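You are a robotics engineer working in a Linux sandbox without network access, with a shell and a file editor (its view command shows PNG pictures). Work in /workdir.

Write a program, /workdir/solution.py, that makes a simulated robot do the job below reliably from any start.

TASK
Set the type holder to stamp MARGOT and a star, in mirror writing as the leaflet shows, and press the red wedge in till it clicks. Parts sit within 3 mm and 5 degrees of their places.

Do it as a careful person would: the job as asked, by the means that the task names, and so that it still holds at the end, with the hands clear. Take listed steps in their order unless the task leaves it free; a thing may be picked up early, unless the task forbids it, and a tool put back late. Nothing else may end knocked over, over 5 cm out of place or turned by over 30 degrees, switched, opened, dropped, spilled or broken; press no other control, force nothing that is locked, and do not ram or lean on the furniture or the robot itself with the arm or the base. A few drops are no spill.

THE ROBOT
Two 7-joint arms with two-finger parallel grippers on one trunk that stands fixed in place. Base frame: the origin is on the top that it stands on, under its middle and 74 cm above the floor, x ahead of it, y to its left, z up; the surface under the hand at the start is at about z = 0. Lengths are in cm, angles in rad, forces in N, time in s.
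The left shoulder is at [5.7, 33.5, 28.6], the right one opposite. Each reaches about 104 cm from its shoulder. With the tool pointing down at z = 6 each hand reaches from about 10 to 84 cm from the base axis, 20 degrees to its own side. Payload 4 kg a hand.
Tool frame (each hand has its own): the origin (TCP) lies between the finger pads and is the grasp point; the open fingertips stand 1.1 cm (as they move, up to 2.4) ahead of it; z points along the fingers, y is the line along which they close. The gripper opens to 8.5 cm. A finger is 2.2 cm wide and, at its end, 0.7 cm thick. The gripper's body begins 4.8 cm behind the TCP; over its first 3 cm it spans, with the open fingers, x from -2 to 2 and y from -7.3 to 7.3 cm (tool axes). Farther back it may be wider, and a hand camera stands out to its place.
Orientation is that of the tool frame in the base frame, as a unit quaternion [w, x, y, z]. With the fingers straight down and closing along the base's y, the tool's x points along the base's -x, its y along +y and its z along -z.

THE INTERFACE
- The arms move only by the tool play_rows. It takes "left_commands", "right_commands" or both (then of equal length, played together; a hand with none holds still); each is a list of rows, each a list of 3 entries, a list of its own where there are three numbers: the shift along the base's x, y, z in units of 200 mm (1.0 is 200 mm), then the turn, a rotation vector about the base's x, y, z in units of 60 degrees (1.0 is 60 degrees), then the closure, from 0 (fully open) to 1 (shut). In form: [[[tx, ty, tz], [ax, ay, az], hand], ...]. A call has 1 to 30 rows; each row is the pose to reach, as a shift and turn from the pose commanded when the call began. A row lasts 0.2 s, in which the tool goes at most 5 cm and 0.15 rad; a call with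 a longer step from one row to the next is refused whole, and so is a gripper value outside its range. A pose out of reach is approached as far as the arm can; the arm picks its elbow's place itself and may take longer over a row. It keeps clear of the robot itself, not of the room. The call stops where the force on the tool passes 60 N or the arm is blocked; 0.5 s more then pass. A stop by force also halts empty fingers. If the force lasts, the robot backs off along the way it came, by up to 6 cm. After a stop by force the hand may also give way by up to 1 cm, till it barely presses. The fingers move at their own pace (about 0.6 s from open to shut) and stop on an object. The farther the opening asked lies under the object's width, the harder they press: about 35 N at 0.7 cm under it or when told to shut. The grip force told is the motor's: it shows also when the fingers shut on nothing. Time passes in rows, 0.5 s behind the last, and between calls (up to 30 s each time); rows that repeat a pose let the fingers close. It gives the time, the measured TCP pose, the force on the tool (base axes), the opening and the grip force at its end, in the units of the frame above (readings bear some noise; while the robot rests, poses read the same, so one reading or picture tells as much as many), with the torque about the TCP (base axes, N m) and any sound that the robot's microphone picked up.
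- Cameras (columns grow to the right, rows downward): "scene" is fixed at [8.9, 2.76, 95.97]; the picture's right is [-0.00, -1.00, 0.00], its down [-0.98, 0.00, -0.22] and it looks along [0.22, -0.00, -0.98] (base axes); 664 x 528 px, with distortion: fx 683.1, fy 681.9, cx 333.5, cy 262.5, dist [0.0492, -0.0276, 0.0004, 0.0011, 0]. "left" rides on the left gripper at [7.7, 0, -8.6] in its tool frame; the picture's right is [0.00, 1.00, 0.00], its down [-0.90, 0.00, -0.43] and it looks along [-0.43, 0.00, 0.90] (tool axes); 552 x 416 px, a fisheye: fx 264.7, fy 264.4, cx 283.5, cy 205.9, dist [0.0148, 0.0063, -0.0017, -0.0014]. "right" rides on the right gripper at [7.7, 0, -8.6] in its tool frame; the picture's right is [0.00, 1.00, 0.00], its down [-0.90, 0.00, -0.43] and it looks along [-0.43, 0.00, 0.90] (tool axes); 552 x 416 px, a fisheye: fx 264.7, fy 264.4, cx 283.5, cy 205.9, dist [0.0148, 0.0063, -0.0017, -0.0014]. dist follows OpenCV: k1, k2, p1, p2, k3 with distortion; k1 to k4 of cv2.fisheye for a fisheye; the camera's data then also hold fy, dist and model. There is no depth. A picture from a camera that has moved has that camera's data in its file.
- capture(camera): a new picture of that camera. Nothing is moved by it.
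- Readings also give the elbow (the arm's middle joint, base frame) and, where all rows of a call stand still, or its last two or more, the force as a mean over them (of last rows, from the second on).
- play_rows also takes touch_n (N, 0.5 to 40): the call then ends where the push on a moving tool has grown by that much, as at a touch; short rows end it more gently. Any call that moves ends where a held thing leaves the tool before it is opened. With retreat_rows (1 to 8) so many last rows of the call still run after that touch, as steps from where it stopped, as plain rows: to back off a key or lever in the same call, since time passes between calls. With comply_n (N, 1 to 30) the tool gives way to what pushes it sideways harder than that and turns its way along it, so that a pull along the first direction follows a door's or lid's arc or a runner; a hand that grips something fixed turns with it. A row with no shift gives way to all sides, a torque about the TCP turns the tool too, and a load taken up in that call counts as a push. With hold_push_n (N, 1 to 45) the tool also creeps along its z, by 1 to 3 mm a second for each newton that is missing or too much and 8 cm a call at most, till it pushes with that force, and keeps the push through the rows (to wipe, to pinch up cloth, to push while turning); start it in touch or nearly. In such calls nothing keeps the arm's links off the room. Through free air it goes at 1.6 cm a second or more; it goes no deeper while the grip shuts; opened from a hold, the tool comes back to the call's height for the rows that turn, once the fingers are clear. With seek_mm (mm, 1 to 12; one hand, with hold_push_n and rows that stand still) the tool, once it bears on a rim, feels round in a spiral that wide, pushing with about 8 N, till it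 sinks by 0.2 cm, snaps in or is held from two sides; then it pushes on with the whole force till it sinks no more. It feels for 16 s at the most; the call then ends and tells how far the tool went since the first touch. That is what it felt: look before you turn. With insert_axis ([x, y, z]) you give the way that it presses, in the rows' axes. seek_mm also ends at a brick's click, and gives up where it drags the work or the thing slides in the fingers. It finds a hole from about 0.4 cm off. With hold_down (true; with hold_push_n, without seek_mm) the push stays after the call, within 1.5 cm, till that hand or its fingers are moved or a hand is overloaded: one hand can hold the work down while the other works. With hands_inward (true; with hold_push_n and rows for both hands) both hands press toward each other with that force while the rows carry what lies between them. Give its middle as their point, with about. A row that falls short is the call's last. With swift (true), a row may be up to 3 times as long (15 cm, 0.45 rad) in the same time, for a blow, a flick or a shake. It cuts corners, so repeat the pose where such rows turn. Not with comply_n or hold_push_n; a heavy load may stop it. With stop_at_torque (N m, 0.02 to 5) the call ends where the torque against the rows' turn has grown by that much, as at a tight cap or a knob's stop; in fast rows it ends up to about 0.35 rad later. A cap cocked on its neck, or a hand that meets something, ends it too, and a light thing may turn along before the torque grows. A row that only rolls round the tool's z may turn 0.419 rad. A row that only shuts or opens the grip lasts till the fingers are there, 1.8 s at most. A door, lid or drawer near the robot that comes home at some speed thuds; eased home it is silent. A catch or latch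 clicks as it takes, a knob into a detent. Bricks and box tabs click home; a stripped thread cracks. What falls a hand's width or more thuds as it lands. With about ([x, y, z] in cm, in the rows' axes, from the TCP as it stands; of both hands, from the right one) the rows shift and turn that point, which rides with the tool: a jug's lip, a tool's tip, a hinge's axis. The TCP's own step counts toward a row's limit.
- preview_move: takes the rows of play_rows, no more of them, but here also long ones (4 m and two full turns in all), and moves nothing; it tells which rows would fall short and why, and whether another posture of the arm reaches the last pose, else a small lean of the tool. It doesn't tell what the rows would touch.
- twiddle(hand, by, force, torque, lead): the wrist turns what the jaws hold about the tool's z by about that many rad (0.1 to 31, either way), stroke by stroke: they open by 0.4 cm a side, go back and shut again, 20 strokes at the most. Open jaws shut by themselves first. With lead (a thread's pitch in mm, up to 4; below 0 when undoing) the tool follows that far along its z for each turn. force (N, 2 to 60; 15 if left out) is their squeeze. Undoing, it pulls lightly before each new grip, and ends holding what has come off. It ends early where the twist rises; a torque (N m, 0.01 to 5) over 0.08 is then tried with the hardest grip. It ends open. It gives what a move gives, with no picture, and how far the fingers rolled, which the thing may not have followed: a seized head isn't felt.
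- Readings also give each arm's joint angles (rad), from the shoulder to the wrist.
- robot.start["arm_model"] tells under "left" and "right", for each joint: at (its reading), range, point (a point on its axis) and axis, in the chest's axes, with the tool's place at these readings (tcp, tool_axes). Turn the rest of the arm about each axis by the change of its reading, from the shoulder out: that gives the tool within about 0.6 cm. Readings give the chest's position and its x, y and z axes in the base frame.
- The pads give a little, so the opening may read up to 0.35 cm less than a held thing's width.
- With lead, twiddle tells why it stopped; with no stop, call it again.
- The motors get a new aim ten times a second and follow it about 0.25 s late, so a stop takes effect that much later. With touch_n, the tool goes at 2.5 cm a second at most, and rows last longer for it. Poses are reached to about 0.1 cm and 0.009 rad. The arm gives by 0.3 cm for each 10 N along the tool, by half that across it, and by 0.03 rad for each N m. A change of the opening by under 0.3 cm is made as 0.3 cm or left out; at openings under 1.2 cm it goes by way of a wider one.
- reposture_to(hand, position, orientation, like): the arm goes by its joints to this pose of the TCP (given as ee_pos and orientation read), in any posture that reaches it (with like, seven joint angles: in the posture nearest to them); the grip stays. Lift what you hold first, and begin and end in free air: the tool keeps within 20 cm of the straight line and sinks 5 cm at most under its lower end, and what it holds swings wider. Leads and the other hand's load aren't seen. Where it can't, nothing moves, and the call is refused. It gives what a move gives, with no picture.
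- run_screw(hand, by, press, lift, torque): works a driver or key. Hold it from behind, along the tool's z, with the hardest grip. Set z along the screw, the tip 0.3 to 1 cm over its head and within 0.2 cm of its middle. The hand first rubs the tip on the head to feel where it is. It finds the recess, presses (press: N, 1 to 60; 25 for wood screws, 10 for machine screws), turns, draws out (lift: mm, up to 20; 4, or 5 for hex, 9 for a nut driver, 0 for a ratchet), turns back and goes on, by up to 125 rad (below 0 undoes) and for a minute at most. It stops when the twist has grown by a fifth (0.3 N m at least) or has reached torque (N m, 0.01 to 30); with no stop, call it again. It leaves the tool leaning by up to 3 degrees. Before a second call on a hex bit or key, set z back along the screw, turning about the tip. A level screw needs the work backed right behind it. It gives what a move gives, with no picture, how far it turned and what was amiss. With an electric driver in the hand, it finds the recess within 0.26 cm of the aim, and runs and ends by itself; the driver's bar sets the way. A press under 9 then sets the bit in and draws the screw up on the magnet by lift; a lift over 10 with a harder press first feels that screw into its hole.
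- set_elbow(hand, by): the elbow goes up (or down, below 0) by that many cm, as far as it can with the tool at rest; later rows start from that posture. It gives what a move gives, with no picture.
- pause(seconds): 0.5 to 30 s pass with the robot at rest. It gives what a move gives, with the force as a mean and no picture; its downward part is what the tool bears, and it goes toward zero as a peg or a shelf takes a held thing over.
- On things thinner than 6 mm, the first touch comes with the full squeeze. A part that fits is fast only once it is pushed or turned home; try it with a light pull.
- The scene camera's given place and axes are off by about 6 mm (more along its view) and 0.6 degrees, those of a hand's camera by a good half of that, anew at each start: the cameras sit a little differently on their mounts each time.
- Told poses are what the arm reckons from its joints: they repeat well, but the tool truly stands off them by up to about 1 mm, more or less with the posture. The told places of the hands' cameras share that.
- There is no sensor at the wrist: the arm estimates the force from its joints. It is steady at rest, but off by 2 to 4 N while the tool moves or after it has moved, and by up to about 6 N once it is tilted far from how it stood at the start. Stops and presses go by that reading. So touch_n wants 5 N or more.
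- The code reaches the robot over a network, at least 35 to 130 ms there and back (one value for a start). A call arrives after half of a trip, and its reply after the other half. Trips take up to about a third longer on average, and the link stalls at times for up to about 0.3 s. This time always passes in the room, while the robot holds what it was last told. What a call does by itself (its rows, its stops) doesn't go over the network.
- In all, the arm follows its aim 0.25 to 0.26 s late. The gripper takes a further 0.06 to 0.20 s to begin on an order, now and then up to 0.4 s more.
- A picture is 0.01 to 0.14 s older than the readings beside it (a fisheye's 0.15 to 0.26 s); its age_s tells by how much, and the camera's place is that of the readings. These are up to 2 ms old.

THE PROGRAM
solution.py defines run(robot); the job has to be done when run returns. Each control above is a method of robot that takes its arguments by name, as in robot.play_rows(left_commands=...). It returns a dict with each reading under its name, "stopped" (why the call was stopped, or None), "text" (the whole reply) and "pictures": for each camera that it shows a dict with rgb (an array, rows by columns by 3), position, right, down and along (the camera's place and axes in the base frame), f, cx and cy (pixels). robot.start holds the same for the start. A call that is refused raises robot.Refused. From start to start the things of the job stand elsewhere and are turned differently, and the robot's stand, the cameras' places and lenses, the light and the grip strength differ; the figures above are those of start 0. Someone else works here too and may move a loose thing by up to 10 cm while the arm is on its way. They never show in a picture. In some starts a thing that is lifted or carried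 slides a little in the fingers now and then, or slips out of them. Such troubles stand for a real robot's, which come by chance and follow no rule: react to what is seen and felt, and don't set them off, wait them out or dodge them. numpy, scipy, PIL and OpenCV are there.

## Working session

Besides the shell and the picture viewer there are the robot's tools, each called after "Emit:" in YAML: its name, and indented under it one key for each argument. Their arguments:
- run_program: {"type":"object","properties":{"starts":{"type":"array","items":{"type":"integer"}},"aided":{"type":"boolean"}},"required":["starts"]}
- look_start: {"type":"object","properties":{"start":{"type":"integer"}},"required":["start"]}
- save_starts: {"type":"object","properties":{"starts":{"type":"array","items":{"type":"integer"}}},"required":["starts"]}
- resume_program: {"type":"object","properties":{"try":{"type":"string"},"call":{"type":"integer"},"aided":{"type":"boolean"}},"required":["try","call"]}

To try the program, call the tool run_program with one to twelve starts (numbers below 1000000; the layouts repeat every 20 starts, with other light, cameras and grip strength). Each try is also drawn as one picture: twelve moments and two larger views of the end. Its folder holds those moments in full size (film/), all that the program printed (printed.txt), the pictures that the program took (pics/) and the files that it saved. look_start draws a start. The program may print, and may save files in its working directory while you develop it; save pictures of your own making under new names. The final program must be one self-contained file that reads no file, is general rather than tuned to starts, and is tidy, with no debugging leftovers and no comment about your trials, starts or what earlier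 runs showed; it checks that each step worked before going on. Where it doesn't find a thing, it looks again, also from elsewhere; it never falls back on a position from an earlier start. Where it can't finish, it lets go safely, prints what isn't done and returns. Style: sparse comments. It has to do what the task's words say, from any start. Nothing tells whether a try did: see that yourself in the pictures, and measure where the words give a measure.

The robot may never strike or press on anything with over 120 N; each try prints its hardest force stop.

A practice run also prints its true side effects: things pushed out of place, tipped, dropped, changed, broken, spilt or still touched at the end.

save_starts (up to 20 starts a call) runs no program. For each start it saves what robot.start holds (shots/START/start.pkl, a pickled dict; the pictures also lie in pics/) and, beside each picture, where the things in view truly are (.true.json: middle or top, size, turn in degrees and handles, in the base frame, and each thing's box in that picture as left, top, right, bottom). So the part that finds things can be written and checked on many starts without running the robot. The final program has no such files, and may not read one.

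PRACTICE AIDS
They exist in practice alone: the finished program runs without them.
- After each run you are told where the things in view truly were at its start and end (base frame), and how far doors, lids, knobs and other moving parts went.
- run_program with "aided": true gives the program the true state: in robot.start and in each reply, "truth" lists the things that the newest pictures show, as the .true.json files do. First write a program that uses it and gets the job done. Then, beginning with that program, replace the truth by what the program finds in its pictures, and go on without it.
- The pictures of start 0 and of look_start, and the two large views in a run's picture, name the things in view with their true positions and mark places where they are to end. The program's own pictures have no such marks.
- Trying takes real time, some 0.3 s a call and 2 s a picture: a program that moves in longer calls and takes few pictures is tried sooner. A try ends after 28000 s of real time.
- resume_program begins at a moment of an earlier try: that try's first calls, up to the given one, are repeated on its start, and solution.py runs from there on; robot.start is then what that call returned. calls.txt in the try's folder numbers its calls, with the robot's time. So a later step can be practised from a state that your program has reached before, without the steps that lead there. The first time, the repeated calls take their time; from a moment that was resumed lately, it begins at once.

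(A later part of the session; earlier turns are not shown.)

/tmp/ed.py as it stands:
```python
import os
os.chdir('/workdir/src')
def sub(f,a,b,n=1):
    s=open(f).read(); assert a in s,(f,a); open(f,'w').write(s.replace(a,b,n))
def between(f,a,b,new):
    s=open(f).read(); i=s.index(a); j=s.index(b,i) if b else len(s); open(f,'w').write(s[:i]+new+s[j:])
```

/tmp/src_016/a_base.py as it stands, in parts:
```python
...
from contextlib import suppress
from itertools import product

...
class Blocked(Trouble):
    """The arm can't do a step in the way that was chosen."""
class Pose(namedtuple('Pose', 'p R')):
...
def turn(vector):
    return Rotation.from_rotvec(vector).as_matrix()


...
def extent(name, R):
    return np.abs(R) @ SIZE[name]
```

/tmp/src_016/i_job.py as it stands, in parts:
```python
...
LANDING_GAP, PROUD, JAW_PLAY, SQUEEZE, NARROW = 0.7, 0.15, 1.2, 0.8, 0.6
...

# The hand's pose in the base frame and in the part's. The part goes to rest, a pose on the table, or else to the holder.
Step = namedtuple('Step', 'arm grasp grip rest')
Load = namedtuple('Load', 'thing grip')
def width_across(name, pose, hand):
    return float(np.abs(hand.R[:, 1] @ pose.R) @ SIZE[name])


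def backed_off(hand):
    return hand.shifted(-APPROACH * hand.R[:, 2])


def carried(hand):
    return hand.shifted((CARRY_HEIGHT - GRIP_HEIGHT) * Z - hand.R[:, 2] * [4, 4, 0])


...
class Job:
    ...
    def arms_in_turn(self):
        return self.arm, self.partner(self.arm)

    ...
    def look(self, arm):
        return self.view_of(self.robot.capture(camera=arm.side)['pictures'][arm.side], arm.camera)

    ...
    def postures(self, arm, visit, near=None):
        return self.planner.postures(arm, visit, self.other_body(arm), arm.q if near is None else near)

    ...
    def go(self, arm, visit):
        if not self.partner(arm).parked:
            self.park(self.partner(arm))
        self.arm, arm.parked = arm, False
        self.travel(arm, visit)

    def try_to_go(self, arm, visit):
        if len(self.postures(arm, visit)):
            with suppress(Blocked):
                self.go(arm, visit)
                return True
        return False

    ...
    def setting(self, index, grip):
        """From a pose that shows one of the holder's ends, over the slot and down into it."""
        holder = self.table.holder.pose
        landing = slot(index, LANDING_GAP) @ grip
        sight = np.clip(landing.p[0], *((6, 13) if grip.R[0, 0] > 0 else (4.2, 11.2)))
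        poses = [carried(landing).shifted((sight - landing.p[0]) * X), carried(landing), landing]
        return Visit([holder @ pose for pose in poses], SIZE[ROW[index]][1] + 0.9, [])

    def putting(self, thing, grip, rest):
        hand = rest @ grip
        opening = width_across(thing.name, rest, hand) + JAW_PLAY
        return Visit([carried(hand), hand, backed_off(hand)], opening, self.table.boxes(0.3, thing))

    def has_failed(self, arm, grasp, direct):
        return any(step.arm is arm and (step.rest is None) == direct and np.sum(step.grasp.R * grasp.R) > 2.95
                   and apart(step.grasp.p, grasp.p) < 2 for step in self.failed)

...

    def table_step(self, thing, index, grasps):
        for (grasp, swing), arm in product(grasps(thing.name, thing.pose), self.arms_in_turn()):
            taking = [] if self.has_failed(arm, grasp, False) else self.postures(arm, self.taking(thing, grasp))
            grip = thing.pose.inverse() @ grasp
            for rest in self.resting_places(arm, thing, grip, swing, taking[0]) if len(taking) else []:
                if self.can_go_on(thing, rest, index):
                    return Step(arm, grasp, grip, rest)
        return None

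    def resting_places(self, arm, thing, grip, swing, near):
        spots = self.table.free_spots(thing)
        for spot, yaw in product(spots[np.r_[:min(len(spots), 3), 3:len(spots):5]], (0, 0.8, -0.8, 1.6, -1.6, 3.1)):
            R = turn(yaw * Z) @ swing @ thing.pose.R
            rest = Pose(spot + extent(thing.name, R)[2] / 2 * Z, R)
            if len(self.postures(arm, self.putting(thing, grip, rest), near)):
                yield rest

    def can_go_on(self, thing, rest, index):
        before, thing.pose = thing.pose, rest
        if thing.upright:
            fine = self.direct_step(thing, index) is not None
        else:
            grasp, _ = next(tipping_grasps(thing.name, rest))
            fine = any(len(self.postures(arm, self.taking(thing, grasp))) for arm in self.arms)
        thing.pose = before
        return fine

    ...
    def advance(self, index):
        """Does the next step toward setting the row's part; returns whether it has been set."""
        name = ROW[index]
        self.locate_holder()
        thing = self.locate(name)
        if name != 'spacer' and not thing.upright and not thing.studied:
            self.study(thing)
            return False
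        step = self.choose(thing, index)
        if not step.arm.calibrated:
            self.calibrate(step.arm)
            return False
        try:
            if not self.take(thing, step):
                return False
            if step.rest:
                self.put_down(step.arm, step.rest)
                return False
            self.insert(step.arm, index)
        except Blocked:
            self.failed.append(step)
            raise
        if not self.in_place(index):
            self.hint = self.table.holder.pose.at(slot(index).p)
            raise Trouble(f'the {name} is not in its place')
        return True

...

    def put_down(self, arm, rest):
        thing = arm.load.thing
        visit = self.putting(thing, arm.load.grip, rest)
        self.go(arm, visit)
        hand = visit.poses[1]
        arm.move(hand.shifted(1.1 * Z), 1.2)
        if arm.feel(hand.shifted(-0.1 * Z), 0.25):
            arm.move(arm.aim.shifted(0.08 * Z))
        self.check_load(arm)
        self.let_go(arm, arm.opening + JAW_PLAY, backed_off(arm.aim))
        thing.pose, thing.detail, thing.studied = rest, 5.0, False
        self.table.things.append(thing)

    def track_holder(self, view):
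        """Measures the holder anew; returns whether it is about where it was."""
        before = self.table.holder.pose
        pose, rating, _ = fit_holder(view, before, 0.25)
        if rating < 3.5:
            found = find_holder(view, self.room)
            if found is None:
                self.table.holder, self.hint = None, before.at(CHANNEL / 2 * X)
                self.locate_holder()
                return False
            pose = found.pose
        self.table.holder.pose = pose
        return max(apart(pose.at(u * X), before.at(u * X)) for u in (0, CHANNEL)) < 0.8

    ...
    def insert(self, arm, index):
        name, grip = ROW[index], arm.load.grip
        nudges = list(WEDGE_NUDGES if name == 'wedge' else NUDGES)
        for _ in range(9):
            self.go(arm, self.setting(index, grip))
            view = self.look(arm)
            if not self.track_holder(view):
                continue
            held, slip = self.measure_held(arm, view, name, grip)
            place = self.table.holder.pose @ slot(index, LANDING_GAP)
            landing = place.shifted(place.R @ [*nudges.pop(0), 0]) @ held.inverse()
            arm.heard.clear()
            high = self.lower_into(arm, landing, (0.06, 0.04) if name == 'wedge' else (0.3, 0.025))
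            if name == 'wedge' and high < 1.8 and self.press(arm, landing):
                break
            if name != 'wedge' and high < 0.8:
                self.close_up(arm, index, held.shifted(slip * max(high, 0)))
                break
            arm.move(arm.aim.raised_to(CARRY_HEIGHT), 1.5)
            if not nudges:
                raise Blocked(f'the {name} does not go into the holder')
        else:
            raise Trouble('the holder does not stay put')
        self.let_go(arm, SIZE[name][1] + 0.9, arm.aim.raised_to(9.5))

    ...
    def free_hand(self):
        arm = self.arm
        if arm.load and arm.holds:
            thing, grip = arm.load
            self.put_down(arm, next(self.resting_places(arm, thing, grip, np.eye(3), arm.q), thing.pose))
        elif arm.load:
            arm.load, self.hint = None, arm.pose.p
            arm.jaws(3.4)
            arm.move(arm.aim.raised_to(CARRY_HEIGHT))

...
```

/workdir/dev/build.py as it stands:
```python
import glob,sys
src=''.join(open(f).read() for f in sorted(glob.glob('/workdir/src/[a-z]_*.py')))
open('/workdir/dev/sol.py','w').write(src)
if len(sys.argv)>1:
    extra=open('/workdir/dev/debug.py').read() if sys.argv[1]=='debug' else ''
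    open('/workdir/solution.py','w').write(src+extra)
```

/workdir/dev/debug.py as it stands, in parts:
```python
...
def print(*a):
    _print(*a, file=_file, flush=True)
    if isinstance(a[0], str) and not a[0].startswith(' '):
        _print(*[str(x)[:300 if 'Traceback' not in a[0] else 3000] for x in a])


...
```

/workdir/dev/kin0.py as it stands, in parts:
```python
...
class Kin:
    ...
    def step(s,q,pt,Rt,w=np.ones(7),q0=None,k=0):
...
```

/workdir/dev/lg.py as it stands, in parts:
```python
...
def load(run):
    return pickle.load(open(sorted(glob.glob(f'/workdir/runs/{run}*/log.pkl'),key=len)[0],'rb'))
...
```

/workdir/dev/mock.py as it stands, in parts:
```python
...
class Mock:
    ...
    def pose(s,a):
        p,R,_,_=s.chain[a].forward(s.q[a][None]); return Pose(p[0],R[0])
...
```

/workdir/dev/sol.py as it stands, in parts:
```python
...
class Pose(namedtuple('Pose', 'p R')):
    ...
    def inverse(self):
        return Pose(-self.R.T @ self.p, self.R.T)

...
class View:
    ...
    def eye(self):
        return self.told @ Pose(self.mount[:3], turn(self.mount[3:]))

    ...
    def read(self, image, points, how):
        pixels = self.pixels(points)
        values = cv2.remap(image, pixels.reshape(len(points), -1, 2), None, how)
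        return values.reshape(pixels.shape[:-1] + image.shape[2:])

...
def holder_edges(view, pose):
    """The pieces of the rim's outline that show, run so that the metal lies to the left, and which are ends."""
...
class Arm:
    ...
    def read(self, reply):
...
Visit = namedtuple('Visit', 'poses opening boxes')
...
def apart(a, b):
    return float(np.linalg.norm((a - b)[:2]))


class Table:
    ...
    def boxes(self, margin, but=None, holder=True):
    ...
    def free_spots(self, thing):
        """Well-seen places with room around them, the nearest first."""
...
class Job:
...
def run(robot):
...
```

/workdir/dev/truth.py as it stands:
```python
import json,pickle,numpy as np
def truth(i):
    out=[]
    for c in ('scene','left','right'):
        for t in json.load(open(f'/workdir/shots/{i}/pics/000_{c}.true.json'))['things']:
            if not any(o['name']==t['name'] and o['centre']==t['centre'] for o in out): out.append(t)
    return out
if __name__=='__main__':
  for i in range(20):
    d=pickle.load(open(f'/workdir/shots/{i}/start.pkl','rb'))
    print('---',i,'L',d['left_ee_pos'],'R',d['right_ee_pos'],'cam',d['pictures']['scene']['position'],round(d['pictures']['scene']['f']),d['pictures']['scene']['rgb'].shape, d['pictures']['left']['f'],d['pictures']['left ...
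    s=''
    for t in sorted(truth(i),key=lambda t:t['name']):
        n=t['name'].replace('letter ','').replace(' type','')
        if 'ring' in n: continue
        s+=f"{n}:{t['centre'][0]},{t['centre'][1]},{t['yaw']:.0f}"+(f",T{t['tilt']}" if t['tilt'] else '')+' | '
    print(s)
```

```bash
cd /workdir/dev; cat mock.py | head -230
```

```text
"""kinematic mock with a crude renderer"""
import sys,pickle,time,copy,os
os.environ['OMP_NUM_THREADS']='1'; os.environ['OPENBLAS_NUM_THREADS']='1'
import sol
from sol import *
from truth import truth
cv2.setNumThreads(1)
def nm(t):
    n=t['name'].replace('letter ','').replace(' type','').replace('blank ','').replace('locking ','').replace('type ','')
    return n.upper() if len(n)==1 else n
def box(size,c=(0,0,0)):
    N=np.vstack([np.eye(3),-np.eye(3)]); return N,np.tile(np.array(size)/2,2)+N@np.array(c,float)
class Refused(Exception): pass
class Mock:
    Refused=Refused
    def __init__(s,i,seed=0,slip=0.0,push=0.0,shuffle=False,save=None):
        s.rng=np.random.default_rng(seed*100+i); s.slip,s.pushp,s.save=slip,push,save
        st=pickle.load(open(f'/workdir/shots/{i}/start.pkl','rb')); T=truth(i); s.st=st
        s.chain={a:Chain(st,a) for a in ('left','right')}; s.q={a:np.array(st[a+'_joint angles']) for a in s.chain}
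        s.open={a:8.53 for a in s.chain}; s.held={a:None for a in s.chain}
        s.aim={a:s.pose(a) for a in s.chain}; s.clock=0; s.calls=0; s.pics=0; s.events=[]; s.snapped=False; s.heard=''
        s.mount={a:np.r_[s.rng.normal(0,.2,3),s.rng.normal(0,.0035,3)] for a in s.chain}
        s.parts=[]
        for t in T:
            n=nm(t); c=t['centre']; y=np.radians(t['yaw'])
            if n=='holder': s.holder=flat_pose(c[0],c[1],0,y)@Pose(-3.35*X,np.eye(3))
            elif 'leaflet' in n: s.leaf=flat_pose(c[0],c[1],0,y+np.pi/2)
            elif n=='wedge': s.parts.append([n,Pose(np.array([c[0],c[1],.7]),turn(y*Z)@turn(-np.pi/2*Y))])
            elif n in SIZE: s.parts.append([n,flat_pose(c[0],c[1],SIZE[n][2]/2,y)])
            if n=='L': s.off=np.array([c[0]-43,c[1]+15.5,0])
        if shuffle:
            for p in s.parts:
                if p[0] not in 'KL': s.shove(p,14)
        s.mast=MAST
        s.rays={}
        for a in s.chain:
            c=st['pictures'][a]; h,w=c['rgb'].shape[:2]; u,v=np.meshgrid((np.arange(w)-c['cx'])/c['f'],(np.arange(h)-c['cy'])/c['fy'])
            r=np.hypot(u,v)+1e-9; t=r.copy(); k=c['dist']
            for _ in range(12): t=r/(1+t**2*(k[0]+t**2*(k[1]+t**2*(k[2]+t**2*k[3]))))
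            s.rays[a]=np.float32(np.stack([np.sin(t)*u/r,np.sin(t)*v/r,np.cos(t)],-1))
        s.camt={a:s.pose(a).inverse()@Pose(st['pictures'][a]['position'],np.stack([st['pictures'][a][k] for k in ('right','down','along')],1)) for a in s.chain}
        s.start=s.reply(); s.start.update({k:st[k] for k in ('arm_model','chest position','chest axes')})
        s.start['pictures']={'scene':st['pictures']['scene'],**{a:s.render(a) for a in s.chain}}
    def shove(s,p,far):
        for _ in range(200):
            a=s.rng.uniform(0,6.28); n=p[1].p+s.rng.uniform(.3,1)*far*np.array([np.cos(a),np.sin(a),0]); h=s.holder.inverse().at(n)
            if min(apart(n,o[1].p) for o in s.parts if o is not p)>4.5 and not(-14<h[0]<21 and abs(h[1])<5) and 8<n[0]<46+s.off[0] and -36<n[1]-s.off[1]<36 and min(np.hypot(n[0]-5.7,abs(n[1])-33.5)-12,np.hypot(*n[:2])-10)>0:
                p[1]=Pose(n,turn(s.rng.uniform(-.5,.5)*Z)@p[1].R); return
    def pose(s,a):
        p,R,_,_=s.chain[a].forward(s.q[a][None]); return Pose(p[0],R[0])
    def reply(s,stopped=None,text=''):
        r=dict(stopped=stopped,text=text,clock=s.clock,pictures={})
        for a in s.chain:
            P=s.pose(a); x,y,z,w=Rotation.from_matrix(P.R).as_quat()
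            r.update({a+'_ee_pos':P.p.round(2).tolist(),a+'_orientation':[w,x,y,z],a+'_joint angles':s.q[a].round(3).tolist(),a+'_opening':s.open[a],a+'_ft_force':[0,0,getattr(s,'force',0)],a+'_finger_force':30*(s.held[a] is not None)})
        if s.heard: r['heard']=s.heard; s.heard=''
        return r
    def render(s,a):
        told=s.pose(a)@s.camt[a]; cam=told@Pose(s.mount[a][:3],turn(s.mount[a][3:]))
        D=(s.rays[a].reshape(-1,3)@cam.R.T.astype(np.float32)); depth=np.where(D[:,2]<-1e-3,-cam.p[2]/np.minimum(D[:,2],-1e-3),1e4)
        G=cam.p+D*depth[:,None]-s.off; rgb=np.tile(np.float32([120,118,110]),(len(D),1))
        rgb[(G[:,1]>-42.3)&(G[:,0]<74)&(G[:,0]+s.off[0]>-8)&(G[:,1]<90)]=(185,145,80)
        rgb[(G[:,0]>21)&(G[:,0]<50)&(((G[:,1]>-30)&(G[:,1]<32))|((G[:,1]>39)&(G[:,1]<70)))]=(85,95,90)
        def draw(P,poly,top,side,radius,name=None,centre=(0,0,0)):
            c=P.at(centre)-cam.p; dist=np.linalg.norm(c)
            idx=np.flatnonzero(D@np.float32(c/dist)>np.sqrt(max(1-(radius/dist)**2,0))) if dist>radius else np.arange(len(D))
            N,d=poly; o=P.inverse().at(cam.p); L=D[idx]@P.R; den=L@N.T; t=(d-N@o)/np.where(np.abs(den)<1e-9,1e-9,den)
            tin=np.where(den<0,t,-1e9); k=tin.argmax(1); tin=tin.max(1); hit=(tin<np.where(den>=0,t,1e9).min(1))&(tin>0)&(tin<depth[idx])
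            idx,k,tin,L=idx[hit],k[hit],tin[hit],L[hit]; W=N@P.R.T; up=np.clip(W[k,2],0,1)[:,None]
            col=np.array(side)*(1+.15*W[k,:1]+.1*W[k,1:2])*(1-up)+np.array(top)*up
            if name in TYPE_WIDTH:
                f=k==2; Q=o+L[f]*((1.25-o[2])/L[f,2])[:,None]; g=np.clip((ink(name,Q)-.5)*5+.5,0,1)[:,None]
                col[f]=(np.array([50,48,40])*(1-g)+np.array([240,215,130])*g)*(.5+.5*up[f])
            depth[idx]=tin; rgb[idx]=col
        draw(s.leaf,(np.array([[-.894,0,.447],Y,-Y,X,-Z,Z]),np.array([8.6,21,21,9.6,0,26.5])),(190,188,170),(190,188,170),40)
        for size,c,top in [((18.8,4.2,.8),(8.6,0,.4),(135,138,126))]+[((18.8,.95,2),(8.6,y,1),(160,164,152)) for y in (-1.625,1.625)]+[((.8,4.2,2),(x,0,1),(160,164,152)) for x in (-.4,17.6)]+[((2.5,.8,.8),(-2,0,1.1),(160,160,150))]:
            draw(s.holder,box(size,c),top,(105,110,105),np.linalg.norm(size)/2+.1,centre=c)
        draw(s.holder,box((8,1.8,1.8),(-7.3,0,1)),(140,78,50),(100,52,34),4.5,centre=(-7.3,0,1))
        for n,P in s.parts:
            if n in TYPE_WIDTH: draw(P,box(SIZE[n]-[0,0,.13],(0,0,-.065)),(170,135,45),(92,72,22),2.2,n)
            elif n=='spacer': draw(P,box(SIZE[n]),(200,200,180),(105,102,90),2)
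            else:
                F=faces_of('wedge'); N=unit(np.cross(F[:,1]-F[:,0],F[:,2]-F[:,1])); draw(P,(N,np.sum(N*F[:,0],1)),(200,75,70),(110,28,22),2.2)
        H=s.pose(a); o=s.open[a]/2; tip=fingertip(s.open[a])
        for g in (-1,1):
            c=(0,g*(o+.05),tip-1.9); draw(H,box((2.2,.1,3.8),c),(45,43,40),(40,38,35),2.4,centre=c)
            c=(0,g*(o+.365),tip-1.9); draw(H,box((2.2,.53,3.8),c),(75,72,65),(75,72,65),2.4,centre=c)
            c=(0,g*(o+.7),tip-1.9); draw(H,box((2.2,.14,3.8),c),(30,30,30),(30,30,30),2.4,centre=c)
            c=(0,g*(o+1.3),tip-4.8); draw(H,box((2.2,2,2.2),c),(35,33,30),(35,33,30),2.2,centre=c)
        c=(0,0,-7); draw(H,box((4,13,4),c),(35,33,30),(35,33,30),8,centre=c)
        im=cv2.GaussianBlur(rgb.reshape(s.rays[a].shape),(0,0),.7)+s.rng.normal(0,2.5,s.rays[a].shape)
        c=dict(s.st['pictures'][a]); c.update(rgb=np.uint8(np.clip(im,0,255)),position=told.p,right=told.R[:,0],down=told.R[:,1],along=told.R[:,2])
        if s.save: cv2.imwrite(f'{s.save}/{s.pics:03d}.png',c['rgb'][:,:,::-1])
        s.pics+=1
        return c
    def capture(s,camera):
        s.calls+=1; s.clock+=.1; r=s.reply(); r['pictures']={camera:s.render(camera)}; return r
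    def event(s,e):
        if not s.events or s.events[-1][1].split(':')[0]!=e.split(':')[0]: s.events.append((s.calls,e)); print(f'   [mock {s.calls}]',e)
    def ground(s,n,P):
        h=s.holder.inverse()@P; e=extent(n,h.R)/2
        if -.8-e[0]<h.p[0]<18+e[0] and abs(h.p[1])<2.1+e[1]:
            side=1.43 if n=='wedge' else 1.17
            if abs(h.p[1])+e[1]>side+.015 or h.p[0]-e[0]<-.15 or h.p[0]+e[0]>17.2+.2: return 2.0
            for m,Q in s.parts:
                g=s.holder.inverse().at(Q.p)
                if Q is not P and abs(g[1])<1 and abs(g[0]-h.p[0])<e[0]+SIZE[m][0]/2-.25: return g[2]+SIZE[m][2]/2
            return .8+.15*(n=='wedge' and not s.snapped)
        return 0
    def push_row(s,p,P):
        h=s.holder.inverse()@P; e=extent(p[0],h.R)/2; b=s.holder.inverse().at(p[1].p)
        if not(0<b[0]<17.2 and abs(b[1])<.3 and b[2]-e[2]<1.9): return
        row=sorted((o for o in s.parts if o is not p and abs(s.holder.inverse().at(o[1].p)[1])<.5 and 0<s.holder.inverse().at(o[1].p)[0]<b[0]),key=lambda o:-s.holder.inverse().at(o[1].p)[0])
        face=h.p[0]-e[0]; u=s.holder.R[:,0]
        for o in row:
            g=s.holder.inverse()@o[1]; w=extent(o[0],g.R)[0]/2; over=max(g.p[0]+w-face,0); o[1]=o[1].shifted(-over*u); face=g.p[0]-over-w
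        if face<0: s.holder=s.holder.shifted(face*u)
    def settle(s,p):
        n,P=p; k=np.abs(P.R[2]).argmax(); v=P.R[:,k]*np.sign(P.R[2,k]); R=turn(np.cross(v,Z))@P.R
        p[1]=Pose(P.p,R); p[1]=Pose(np.r_[P.p[:2],s.ground(n,p[1])+extent(n,R)[2]/2],R)
    def check(s,a):
        c,r=s.chain[a].balls(s.q[a][None],hand_balls(s.open[a])); c=c[0]; o='left' if a=='right' else 'right'
        if (c[:,1]-r).min()<-45.5+s.off[1]: s.event('HIT wall')
        L=s.leaf.inverse().at(c)
        g=np.maximum(np.maximum(-.894*L[:,0]+.447*L[:,2]-8.6,np.abs(L[:,1])-21),L[:,2]-26.5)-r
        if g.min()<0: s.event(f'HIT leaflet: {g.min():.1f} ball {g.argmin()}')
        B=np.vstack([s.chain[o].body(s.q[o],s.open[o]),s.mast]); g=np.linalg.norm(c[:,None]-B[:,:3],axis=-1)-r[:,None]-B[:,3]
        if g.min()<0: s.event(f'HIT robot: {g.min():.1f}')
        if (c[:,2]-r).min()<-.02: s.event('HIT table')
        for p in s.parts:
            if s.held[a] is None or s.held[a][0] is not p:
                g=box_gaps(p[1],SIZE[p[0]],c)-r
                if g.min()<-.1: s.event(f'HIT {p[0]}: {g.min():.2f} ball {g.argmin()}')
    def carry(s,a):
        if s.held[a]: s.held[a][0][1]=s.pose(a)@s.held[a][1]
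    def jaws(s,a,closure):
        want=8.55*(1-closure); H=s.pose(a)
        if s.held[a]:
            if want>s.open[a]+.1: s.settle(s.held[a][0]); s.held[a]=None; s.open[a]=want
            return
        for p in s.parts:
            L=H.inverse()@p[1]; e=extent(p[0],L.R)/2
            if abs(L.p[0])<1.1+e[0]-.2 and abs(L.p[1])<s.open[a]/2 and L.p[2]-e[2]<fingertip(2*e[1])-.2 and want<2*e[1]:
                k=np.abs(L.R[1]).argmax(); v=L.R[:,k]*np.sign(L.R[1,k]); R=turn(np.cross(v,Y))@L.R
                s.held[a]=[p,Pose(L.p*[1,0,1],R)]; s.open[a]=extent(p[0],R)[1]-.02; s.carry(a); s.fate=s.rng.integers(4,25) if s.rng.random()<s.slip else -1; return
        s.open[a]=want
    def drop(s,a):
        p=s.held[a][0]; s.held[a]=None; s.open[a]-=.8
        R=p[1].R
        if s.rng.random()<.5: R=Rotation.random(random_state=s.rng).as_matrix()
        p[1]=Pose(p[1].p+s.rng.normal(0,1.2,3)*[1,1,0],R); s.settle(p); s.settle(p); s.event(f'slip: {p[0]} at {p[1].p.round(1)} up {p[1].R[2].round(1)}')
    def play_rows(s,left_commands=None,right_commands=None,touch_n=None,**k):
        a='left' if left_commands else 'right'; rows=left_commands or right_commands; s.calls+=1; s.clock+=.6; base=s.aim[a]; s.force=0
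        if len(rows)>30: raise Refused('too many')
        poses=[Pose(base.p+20*np.array(r[0]),turn(np.array(r[1])*np.pi/3)@base.R) for r in rows]
        for u,v in zip([base]+poses,poses):
            if np.linalg.norm(u.p-v.p)>5.001 or np.linalg.norm(turn_between(u.R,v.R))>.1501: raise Refused('step too long')
        if len(rows)>6 and not s.held[a] and not touch_n and s.rng.random()<s.pushp:
            loose=[p for p in s.parts if p[1].p[2]<1.3 and p[0] not in 'KL']
            if loose: p=loose[s.rng.integers(len(loose))]; s.shove(p,10); s.event(f'moved: {p[0]} to {p[1].p.round(1)}')
        for P,r in zip(poses,rows):
            s.clock+=.2; s.aim[a]=P
            if s.held[a]:
                p,L=s.held[a]; s.fate-=1
                if s.fate==0 and p[1].p[2]>4.5: s.drop(a); s.aim[a]=s.pose(a); return s.reply('the held thing left the tool')
                s.push_row(p,P@L); p[1]=P@L; pen=s.ground(*p)-(p[1].p[2]-extent(p[0],p[1].R)[2]/2)
                if pen>0:
                    if p[0]=='wedge' and pen>1.0 and not s.snapped and s.ground(*p)<1: s.snapped=True; s.heard='snap'; pen-=.15
                    P=P.shifted(pen*Z); s.force=20*pen
            q,e=s.chain[a].toward(s.q[a][None],P,4)
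            if e[0]>1e-3 or np.any(q[0]<s.chain[a].low) or np.any(q[0]>s.chain[a].high):
                s.event('SHORT'); s.carry(a); s.aim[a]=s.pose(a); return s.reply(None,'out of reach')
            s.q[a]=q[0]; s.carry(a); s.jaws(a,r[2]); s.check(a)
            if touch_n and s.force>touch_n*.3: s.aim[a]=s.pose(a); return s.reply('the force on the tool changed by as much as was asked')
        return s.reply()
    def reposture_to(s,hand,position,orientation,like):
        a=hand; s.calls+=1; Q=np.linspace(s.q[a],like,40); s.clock+=1+np.abs(Q[-1]-Q[0]).max()/.34; s.reposes=getattr(s,'reposes',0)+1
        for q in Q: s.q[a]=q; s.carry(a); s.check(a)
        s.aim[a]=s.pose(a); return s.reply()
    def verdict(s):
        used=[]; bad=[]
        for i,n in enumerate(ROW):
            want=s.holder@slot(i); p=min((p for p in s.parts if p[0]==n),key=lambda p:apart(p[1].p,want.p)); L=want.inverse()@p[1]
            if np.linalg.norm(L.p)>.3 or L.R[2,2]<.99 or (abs(L.R[0,0]) if n in REVERSIBLE else L.R[0,0])<.995: bad.append((n,L.p.round(2),L.R.diagonal().round(2)))
        return bad,s.snapped
if __name__=='__main__':
    import argparse,traceback
    ap=argparse.ArgumentParser(); ap.add_argument('starts',type=int,nargs='+'); ap.add_argument('--seed',type=int,default=0); ap.add_argument('--slip',type=float,default=0); ap.add_argument('--push',type=float,default=0); ap.add_argument('--shuffle',action='store_true'); ap.add_argument('--save'); ap.add_argument('-v',action='store_true')
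    A=ap.parse_args()
    if A.save: os.makedirs(A.save,exist_ok=True)
    if A.v:
        def trace(cls,name):
            f=getattr(cls,name)
            def g(self,*a,**k):
                t=time.time(); print(f'  > {name}',*[x.side if isinstance(x,Arm) else x.name if isinstance(x,Thing) else x for x in a if isinstance(x,(Arm,Thing,int,str,bool))],f'call {m.calls} pic {m.pics}')
                return f(self,*a,**k)
            setattr(cls,name,g)
        for n in 'look_from calibrate inspect study park choose grab put_down insert lower_into free_hand'.split():
            if hasattr(Job,n): trace(Job,n)
    for i in A.starts:
        t=time.time(); m=Mock(i,A.seed,A.slip,A.push,A.shuffle,A.save); sol.RNG.bit_generator.state=np.random.default_rng(0).bit_generator.state
        print('=== start',i)
        try: run(m)
        except Exception: traceback.print_exc()
        bad,sn=m.verdict()
        print('RESULT',i,'OK' if not bad and sn else f'FAIL {bad[:2]} {sn}',f'clock {m.clock:.0f} calls {m.calls} pics {m.pics} reposes {getattr(m,"reposes",0)} cpu {time.time()-t:.0f}','hits',sum('HIT' in e[1] for e in m.events),flush=True)
```

```bash
cd /workdir/dev; (python3 mock.py 14 -v --save /tmp/m14 > /tmp/m14.txt 2>&1 &  python3 mock.py 18 -v --save /tmp/m18 > /tmp/m18.txt 2>&1; wait); grep -n -i wedge /tmp/m14.txt | head -30 | cut -c1-220; echo; grep -n -A14 -m1 'grab.*wedge' /tmp/m18.txt | cut -c1-220
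```

```text
76:  > study wedge call 163 pic 35
77:  > inspect left wedge call 164 pic 35
79:  > choose wedge 9 call 165 pic 36
80:  > inspect left wedge call 166 pic 36
81:  > grab left wedge call 167 pic 37
84:  > study wedge call 176 pic 37
85:  > inspect left wedge call 177 pic 37
87:  > choose wedge 9 call 178 pic 38
88:  > inspect left wedge call 179 pic 38
89:  > grab left wedge call 180 pic 39
91:wedge: there is no free way
94:  > study wedge call 189 pic 39
95:  > inspect left wedge call 190 pic 39
97:  > choose wedge 9 call 191 pic 40
98:  > inspect left wedge call 192 pic 40
99:  > grab left wedge call 193 pic 41
102:  > study wedge call 202 pic 41
103:  > inspect left wedge call 203 pic 41
105:  > choose wedge 9 call 204 pic 42
106:  > inspect left wedge call 205 pic 42
107:  > grab left wedge call 206 pic 43
110:  > study wedge call 215 pic 43
111:  > inspect left wedge call 216 pic 43
113:  > choose wedge 9 call 217 pic 44
114:  > inspect left wedge call 218 pic 44
115:  > grab left wedge call 219 pic 45
118:  > study wedge call 228 pic 45
119:  > inspect left wedge call 229 pic 45
121:  > choose wedge 9 call 230 pic 46
122:  > inspect left wedge call 231 pic 46

80:  > grab right wedge call 176 pic 37
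81-  > put_down right call 180 pic 37
82-  > free_hand call 185 pic 37
83-  > study wedge call 185 pic 37
84-  > inspect right wedge call 186 pic 37
85-  > free_hand call 187 pic 38
86-  > choose wedge 9 call 187 pic 38
87-  > inspect right wedge call 188 pic 38
88-  > grab right wedge call 189 pic 39
89-  > put_down right call 193 pic 39
90-  > free_hand call 200 pic 39
91-  > choose wedge 9 call 200 pic 39
92-  > inspect right wedge call 201 pic 39
93-  > grab right wedge call 202 pic 40
94-  > insert right 9 call 207 pic 41
```

```bash
cd /workdir/dev; sed -n '94,125p' /tmp/m18.txt | cut -c1-200; ls /tmp/m18 | wc -l; python3 -c "
import cv2,numpy as np
a=[cv2.imread(f'/tmp/m18/{i:03d}.png') for i in (39,40,41,42,43,44)]
b=[cv2.imread(f'/tmp/m14/{i:03d}.png') for i in (35,36,37)]
cv2.imwrite('a.png',np.vstack([np.hstack(a[:3]),np.hstack(a[3:]),np.hstack(b)]))"
```

```text
  > insert right 9 call 207 pic 41
  > look_from 27 call 209 pic 42
  > look_from 27 call 213 pic 44
  > look_from 27 call 217 pic 46
  > look_from 27 call 221 pic 48
  > look_from 27 call 225 pic 50
  > look_from 27 call 229 pic 52
  > look_from 27 call 233 pic 54
  > look_from 27 call 237 pic 56
  > look_from 27 call 241 pic 58
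wedge: the holder does not stay put
  > free_hand call 243 pic 59
  > put_down right call 243 pic 59
  > choose wedge 9 call 248 pic 59
  > inspect right wedge call 249 pic 59
  > grab right wedge call 250 pic 60
  > insert right 9 call 255 pic 61
  > look_from 27 call 257 pic 62
  > look_from 27 call 261 pic 64
  > look_from 27 call 265 pic 66
  > look_from 27 call 269 pic 68
  > look_from 27 call 273 pic 70
  > look_from 27 call 277 pic 72
  > look_from 27 call 281 pic 74
  > look_from 27 call 285 pic 76
  > look_from 27 call 289 pic 78
wedge: the holder does not stay put
  > free_hand call 291 pic 79
  > put_down right call 291 pic 79
  > choose wedge 9 call 296 pic 79
  > inspect right wedge call 297 pic 79
  > grab right wedge call 298 pic 80
181
```

View /workdir/dev/a.png

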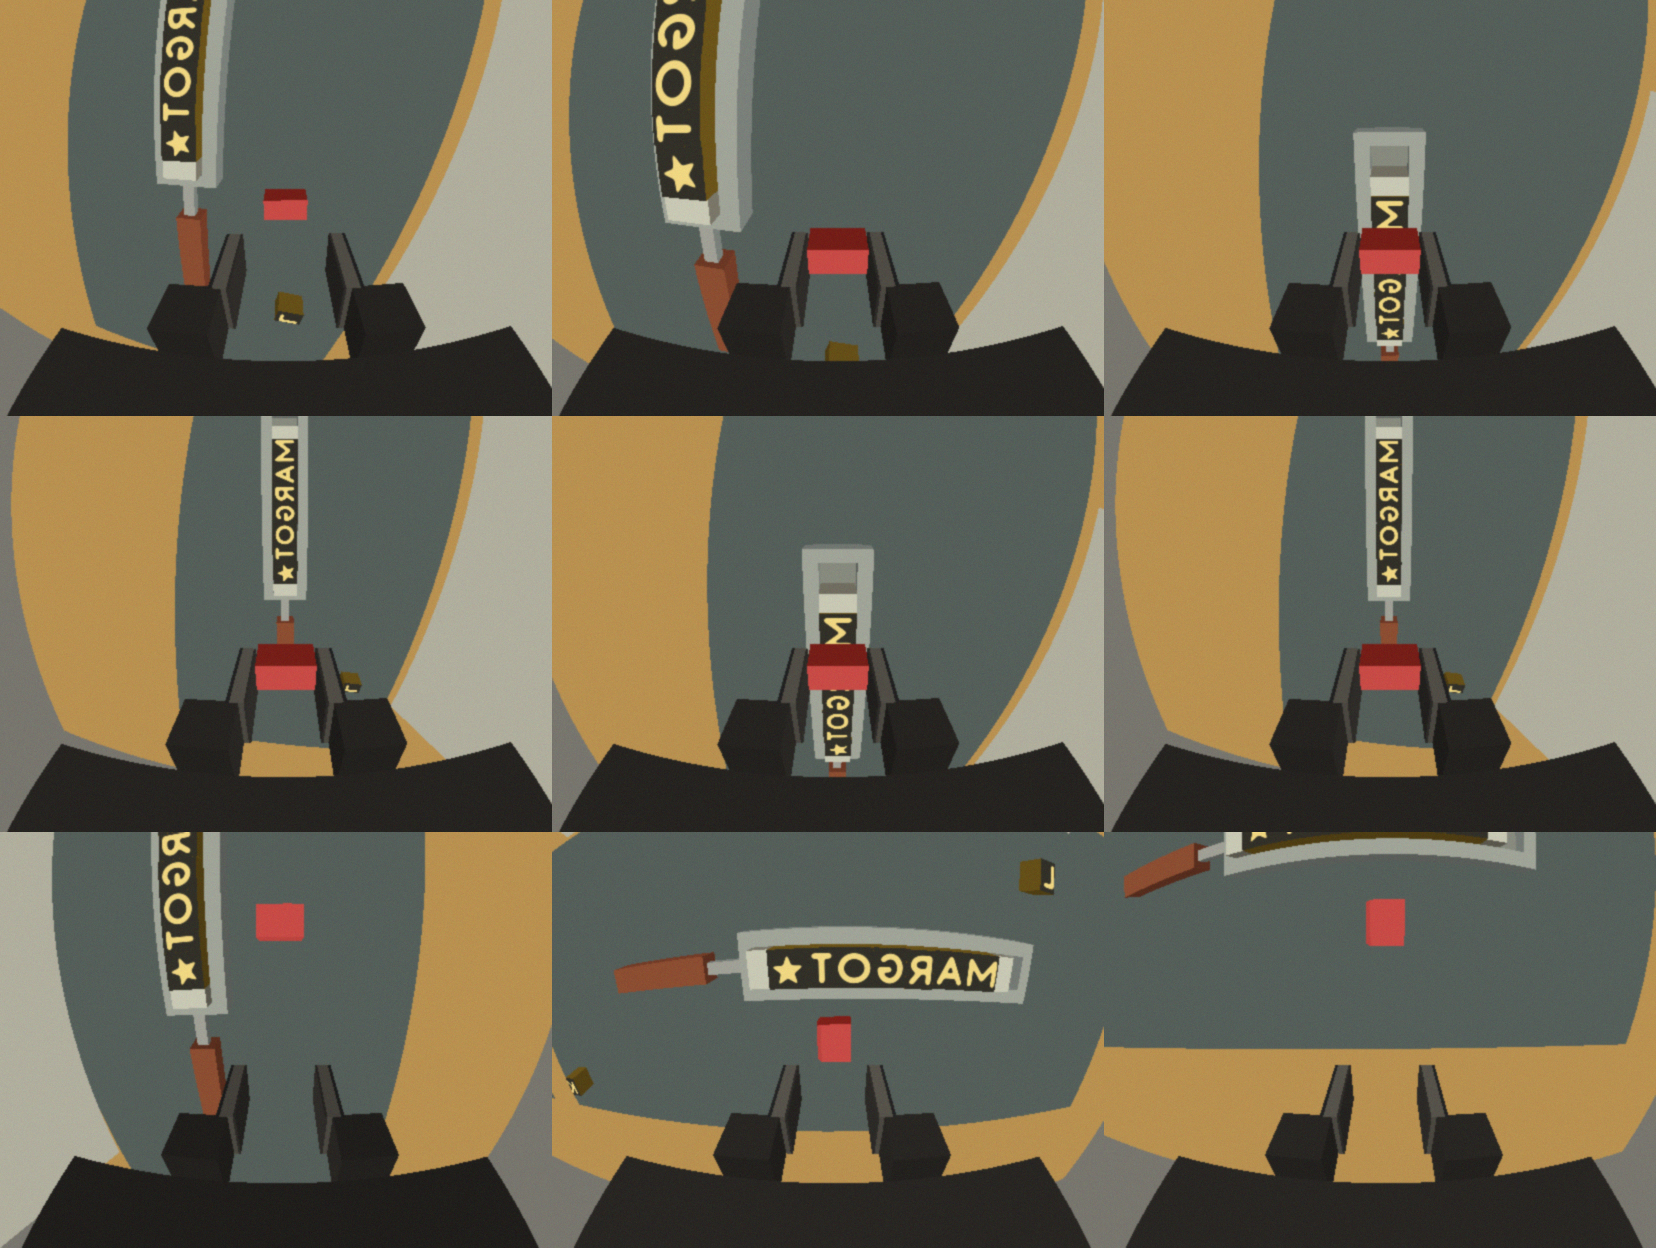

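```bash
cd /workdir/dev; cat > t40.py <<'E'
import sys
from mock import *
import mock
i=int(sys.argv[1])
m=Mock(i,0)
f=sol.fit_holder
def g(view,pose,shift):
    r=f(view,pose,shift)
    if m.calls>195:
        e=m.holder.inverse()@r[0]; e0=m.holder.inverse()@pose
        print('fit_holder',m.calls,'rating %.2f edges %d'%r[1:],'from',e0.p.round(2),'to',e.p.round(2), 'ends',holder_edges(view,pose)[1].sum())
    return r
if i==18: sol.fit_holder=g
c=Job.choose
def ch(self,thing,index):
    s=c(self,thing,index)
    if thing.name=='wedge': print('choose',m.calls,thing.pose.p.round(1),thing.pose.R.round(1).tolist(),s.arm.side,'tool z',s.grasp.R[:,2].round(2),'rest',s.rest and (s.rest.p.round(1),s.rest.R[:,2].round(1)),len(self.failed),flush=True)
    if m.calls>215: sys.exit()
    return s
Job.choose=ch
ins=Job.track_holder
def th(self,view):
    if m.calls>215: sys.exit()
    return ins(self,view)
Job.track_holder=th
run(m)
E
python3 t40.py 18 > /tmp/a18.txt & python3 t40.py 14 > /tmp/a14.txt; wait; cat /tmp/a18.txt /tmp/a14.txt
```

```text
choose 174 [39.9 -5.8  0.7] [[-0.0, -0.2, 1.0], [-0.0, 1.0, 0.2], [-1.0, 0.0, -0.0]] right tool z [ 0.  0. -1.] rest (array([39.9, -5.8,  0.7]), array([ 0.5,  0.9, -0. ])) 0
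choose 187 [40.  -5.9  0.7] [[-0.0, -0.9, 0.5], [-0.0, 0.5, 0.9], [-1.0, 0.0, -0.0]] right tool z [-0.25 -0.43 -0.87] rest (array([40. , -5.9,  1.1]), array([-0.,  0.,  1.])) 0
choose 200 [40.  -5.9  1.1] [[-0.3, -1.0, -0.0], [1.0, -0.3, 0.0], [-0.0, -0.0, 1.0]] right tool z [ 0. -0. -1.] rest None 0
fit_holder 209 rating 3.43 edges 12 from [-0.03 -0.01  0.  ] to [ 0.05 -0.05  0.  ] ends 4
fit_holder 209 rating 0.17 edges 23 from [  1.45 -18.89   0.  ] to [  1.47 -18.53   0.  ] ends 2
fit_holder 211 rating 5.00 edges 25 from [-0.18 -0.01  0.  ] to [ 0.03 -0.02  0.  ] ends 3
fit_holder 213 rating 3.44 edges 12 from [ 0.03 -0.02  0.  ] to [ 0.05 -0.04  0.  ] ends 4
fit_holder 213 rating 0.16 edges 23 from [  1.9  -18.93   0.  ] to [  2.12 -18.67   0.  ] ends 3
fit_holder 215 rating 4.97 edges 25 from [-0.12 -0.02  0.  ] to [-0.02 -0.01  0.  ] ends 3
choose 165 [20.7 -1.7  0.7] [[0.0, -1.0, -0.0], [0.0, 0.0, -1.0], [1.0, 0.0, 0.0]] left tool z [ 0.  0. -1.] rest (array([20. , -6. ,  0.7]), array([-0., -1.,  0.])) 0
choose 178 [20.  -6.   0.7] [[0.0, -1.0, -0.0], [0.0, 0.0, -1.0], [1.0, 0.0, 0.0]] left tool z [ 0.01  0.5  -0.87] rest (array([ 20. , -12. ,   1.1]), array([-0., -0.,  1.])) 0
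wedge: there is no free way
choose 191 [20.  -6.   0.7] [[-0.0, -1.0, 0.0], [0.0, -0.0, -1.0], [1.0, 0.0, 0.0]] left tool z [ 0.  0. -1.] rest (array([20. , -6. ,  0.7]), array([ 0., -1.,  0.])) 1
choose 204 [20.  -6.   0.7] [[0.0, -1.0, -0.0], [0.0, 0.0, -1.0], [1.0, 0.0, 0.0]] left tool z [ 0.  0. -1.] rest (array([20. , -6. ,  0.7]), array([-0., -1.,  0.])) 1
choose 217 [20.  -6.   0.7] [[0.0, -1.0, -0.0], [0.0, 0.0, -1.0], [1.0, 0.0, 0.0]] left tool z [ 0.  0. -1.] rest (array([20. , -6. ,  0.7]), array([-0., -1.,  0.])) 1
```

```bash
cd /workdir/src; cat > /tmp/e1.py <<'E'
exec(open('/tmp/ed.py').read())
f='i_job.py'
sub(f,"""# The hand's pose in the base frame and in the part's. The part goes to rest, a pose on the table, or else to the holder.
Step = namedtuple('Step', 'arm grasp grip rest')""","""# The hand's pose in the base frame and in the part's. The part goes to one of the rests, or with none to the holder.
Step = namedtuple('Step', 'arm grasp grip rests')""")
sub(f,"(step.rest is None) == direct","(step.rests is None) == direct")
between(f,"    def table_step(","    def can_go_on(",'''    def table_step(self, thing, index, grasps):
        """A way to put the thing down anew so that the work on it can go on."""
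        for (grasp, swing), arm in product(grasps(thing.name, thing.pose), self.arms_in_turn()):
            taking = [] if self.has_failed(arm, grasp, False) else self.postures(arm, self.taking(thing, grasp))
            if len(taking):
                grip = thing.pose.inverse() @ grasp
                rests = (rest for rest in self.resting_places(arm, Load(thing, grip), swing, taking[0])
                         if self.can_go_on(thing, rest, index))
                for first in rests:
                    return Step(arm, grasp, grip, chain([first], rests))
        return None

    def resting_places(self, arm, load, swing, near):
        thing = load.thing
        spots, turned = self.table.free_spots(thing), swing @ thing.pose.R
        for spot, yaw in product(spots[np.r_[:min(len(spots), 3), 3:len(spots):5]], (0, 0.8, -0.8, 1.6, -1.6, 3.1)):
            rest = Pose(spot + extent(thing.name, turned)[2] / 2 * Z, turn(yaw * Z) @ turned)
            if len(self.postures(arm, self.putting(load, rest), near)):
                yield rest

''')
sub(f,"""        before, thing.pose = thing.pose, rest
        if thing.upright:""","""        if apart(rest.p, thing.pose.p) < 5 and np.sum(rest.R * thing.pose.R) > 2.9:
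            return False
        before, thing.pose = thing.pose, rest
        if thing.upright:""")
sub(f,"""    def putting(self, thing, grip, rest):
        hand = rest @ grip
        opening = width_across(thing.name, rest, hand) + JAW_PLAY
        return Visit([carried(hand), hand, backed_off(hand)], opening, self.table.boxes(0.3, thing))""","""    def putting(self, load, rest):
        hand = rest @ load.grip
        opening = width_across(load.thing.name, rest, hand) + JAW_PLAY
        return Visit([carried(hand), hand, backed_off(hand)], opening, self.table.boxes(0.3, load.thing))""")
sub(f,"""            if step.rest:
                self.put_down(step.arm, step.rest)""","""            if step.rests:
                self.put_down(step.arm, step.rests)""")
sub(f,"""    def put_down(self, arm, rest):
        thing = arm.load.thing
        visit = self.putting(thing, arm.load.grip, rest)
        self.go(arm, visit)
        hand = visit.poses[1]
""","""    def put_down(self, arm, rests):
        thing, grip = arm.load
        rest = next((rest for rest in islice(rests, 12) if self.try_to_go(arm, self.putting(arm.load, rest))), None)
        if rest is None:
            raise Blocked(f'there is no place for the {thing.name}')
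        hand = rest @ grip
""")
sub(f,"""            thing, grip = arm.load
            self.put_down(arm, next(self.resting_places(arm, thing, grip, np.eye(3), arm.q), thing.pose))""","""            self.put_down(arm, chain(self.resting_places(arm, arm.load, np.eye(3), arm.q), [arm.load.thing.pose]))""")
sub(f,"""    def track_holder(self, view):
        \"\"\"Measures the holder anew; returns whether it is about where it was.\"\"\"""","""    def track_holder(self, view, least):
        \"\"\"Measures the holder anew, elsewhere if it rates under least; returns whether it is about where it was.\"\"\"""")
sub(f,"        if rating < 3.5:\n            found = find_holder","        if rating < least:\n            found = find_holder")
sub(f,"""        for _ in range(9):
            self.go(arm, self.setting(index, grip))
            view = self.look(arm)
            if not self.track_holder(view):
                continue
""","""        steady = True
        for _ in range(9):
            self.go(arm, self.setting(index, grip))
            view = self.look(arm)
            steady = self.track_holder(view, 3.5 if steady else 2.0)
            if not steady:
                continue
""")
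sub('a_base.py',"from itertools import product","from itertools import chain, islice, product")
E
python3 /tmp/e1.py; grep -n "\.chain\b" *.py | wc -l; grep -n "chain" *.py | grep -v "\.chain" 
```

```text
14
a_base.py:7:from itertools import chain, islice, product
i_job.py:320:                    return Step(arm, grasp, grip, chain([first], rests))
i_job.py:590:            self.put_down(arm, chain(self.resting_places(arm, arm.load, np.eye(3), arm.q), [arm.load.thing.pose]))
```

```bash
cd /workdir/dev; python3 build.py; (python3 mock.py 14 1 > /tmp/ma.txt 2>&1 &  python3 mock.py 18 4 > /tmp/mb.txt 2>&1; wait); cat /tmp/ma.txt /tmp/mb.txt | cut -c1-200
```

```text
=== start 14
The row is set and the wedge has clicked.
RESULT 14 OK clock 315 calls 213 pics 43 reposes 3 cpu 33 hits 0
=== start 1
The row is set and the wedge has clicked.
RESULT 1 OK clock 311 calls 193 pics 40 reposes 4 cpu 29 hits 0
=== start 18
The row is set and the wedge has clicked.
RESULT 18 OK clock 362 calls 225 pics 45 reposes 8 cpu 40 hits 0
=== start 4
O: there is no free way
The row is set and the wedge has clicked.
RESULT 4 OK clock 489 calls 277 pics 48 reposes 12 cpu 41 hits 0
```

```bash
cd /workdir/dev; python3 build.py debug
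```

```text
(no output)
```

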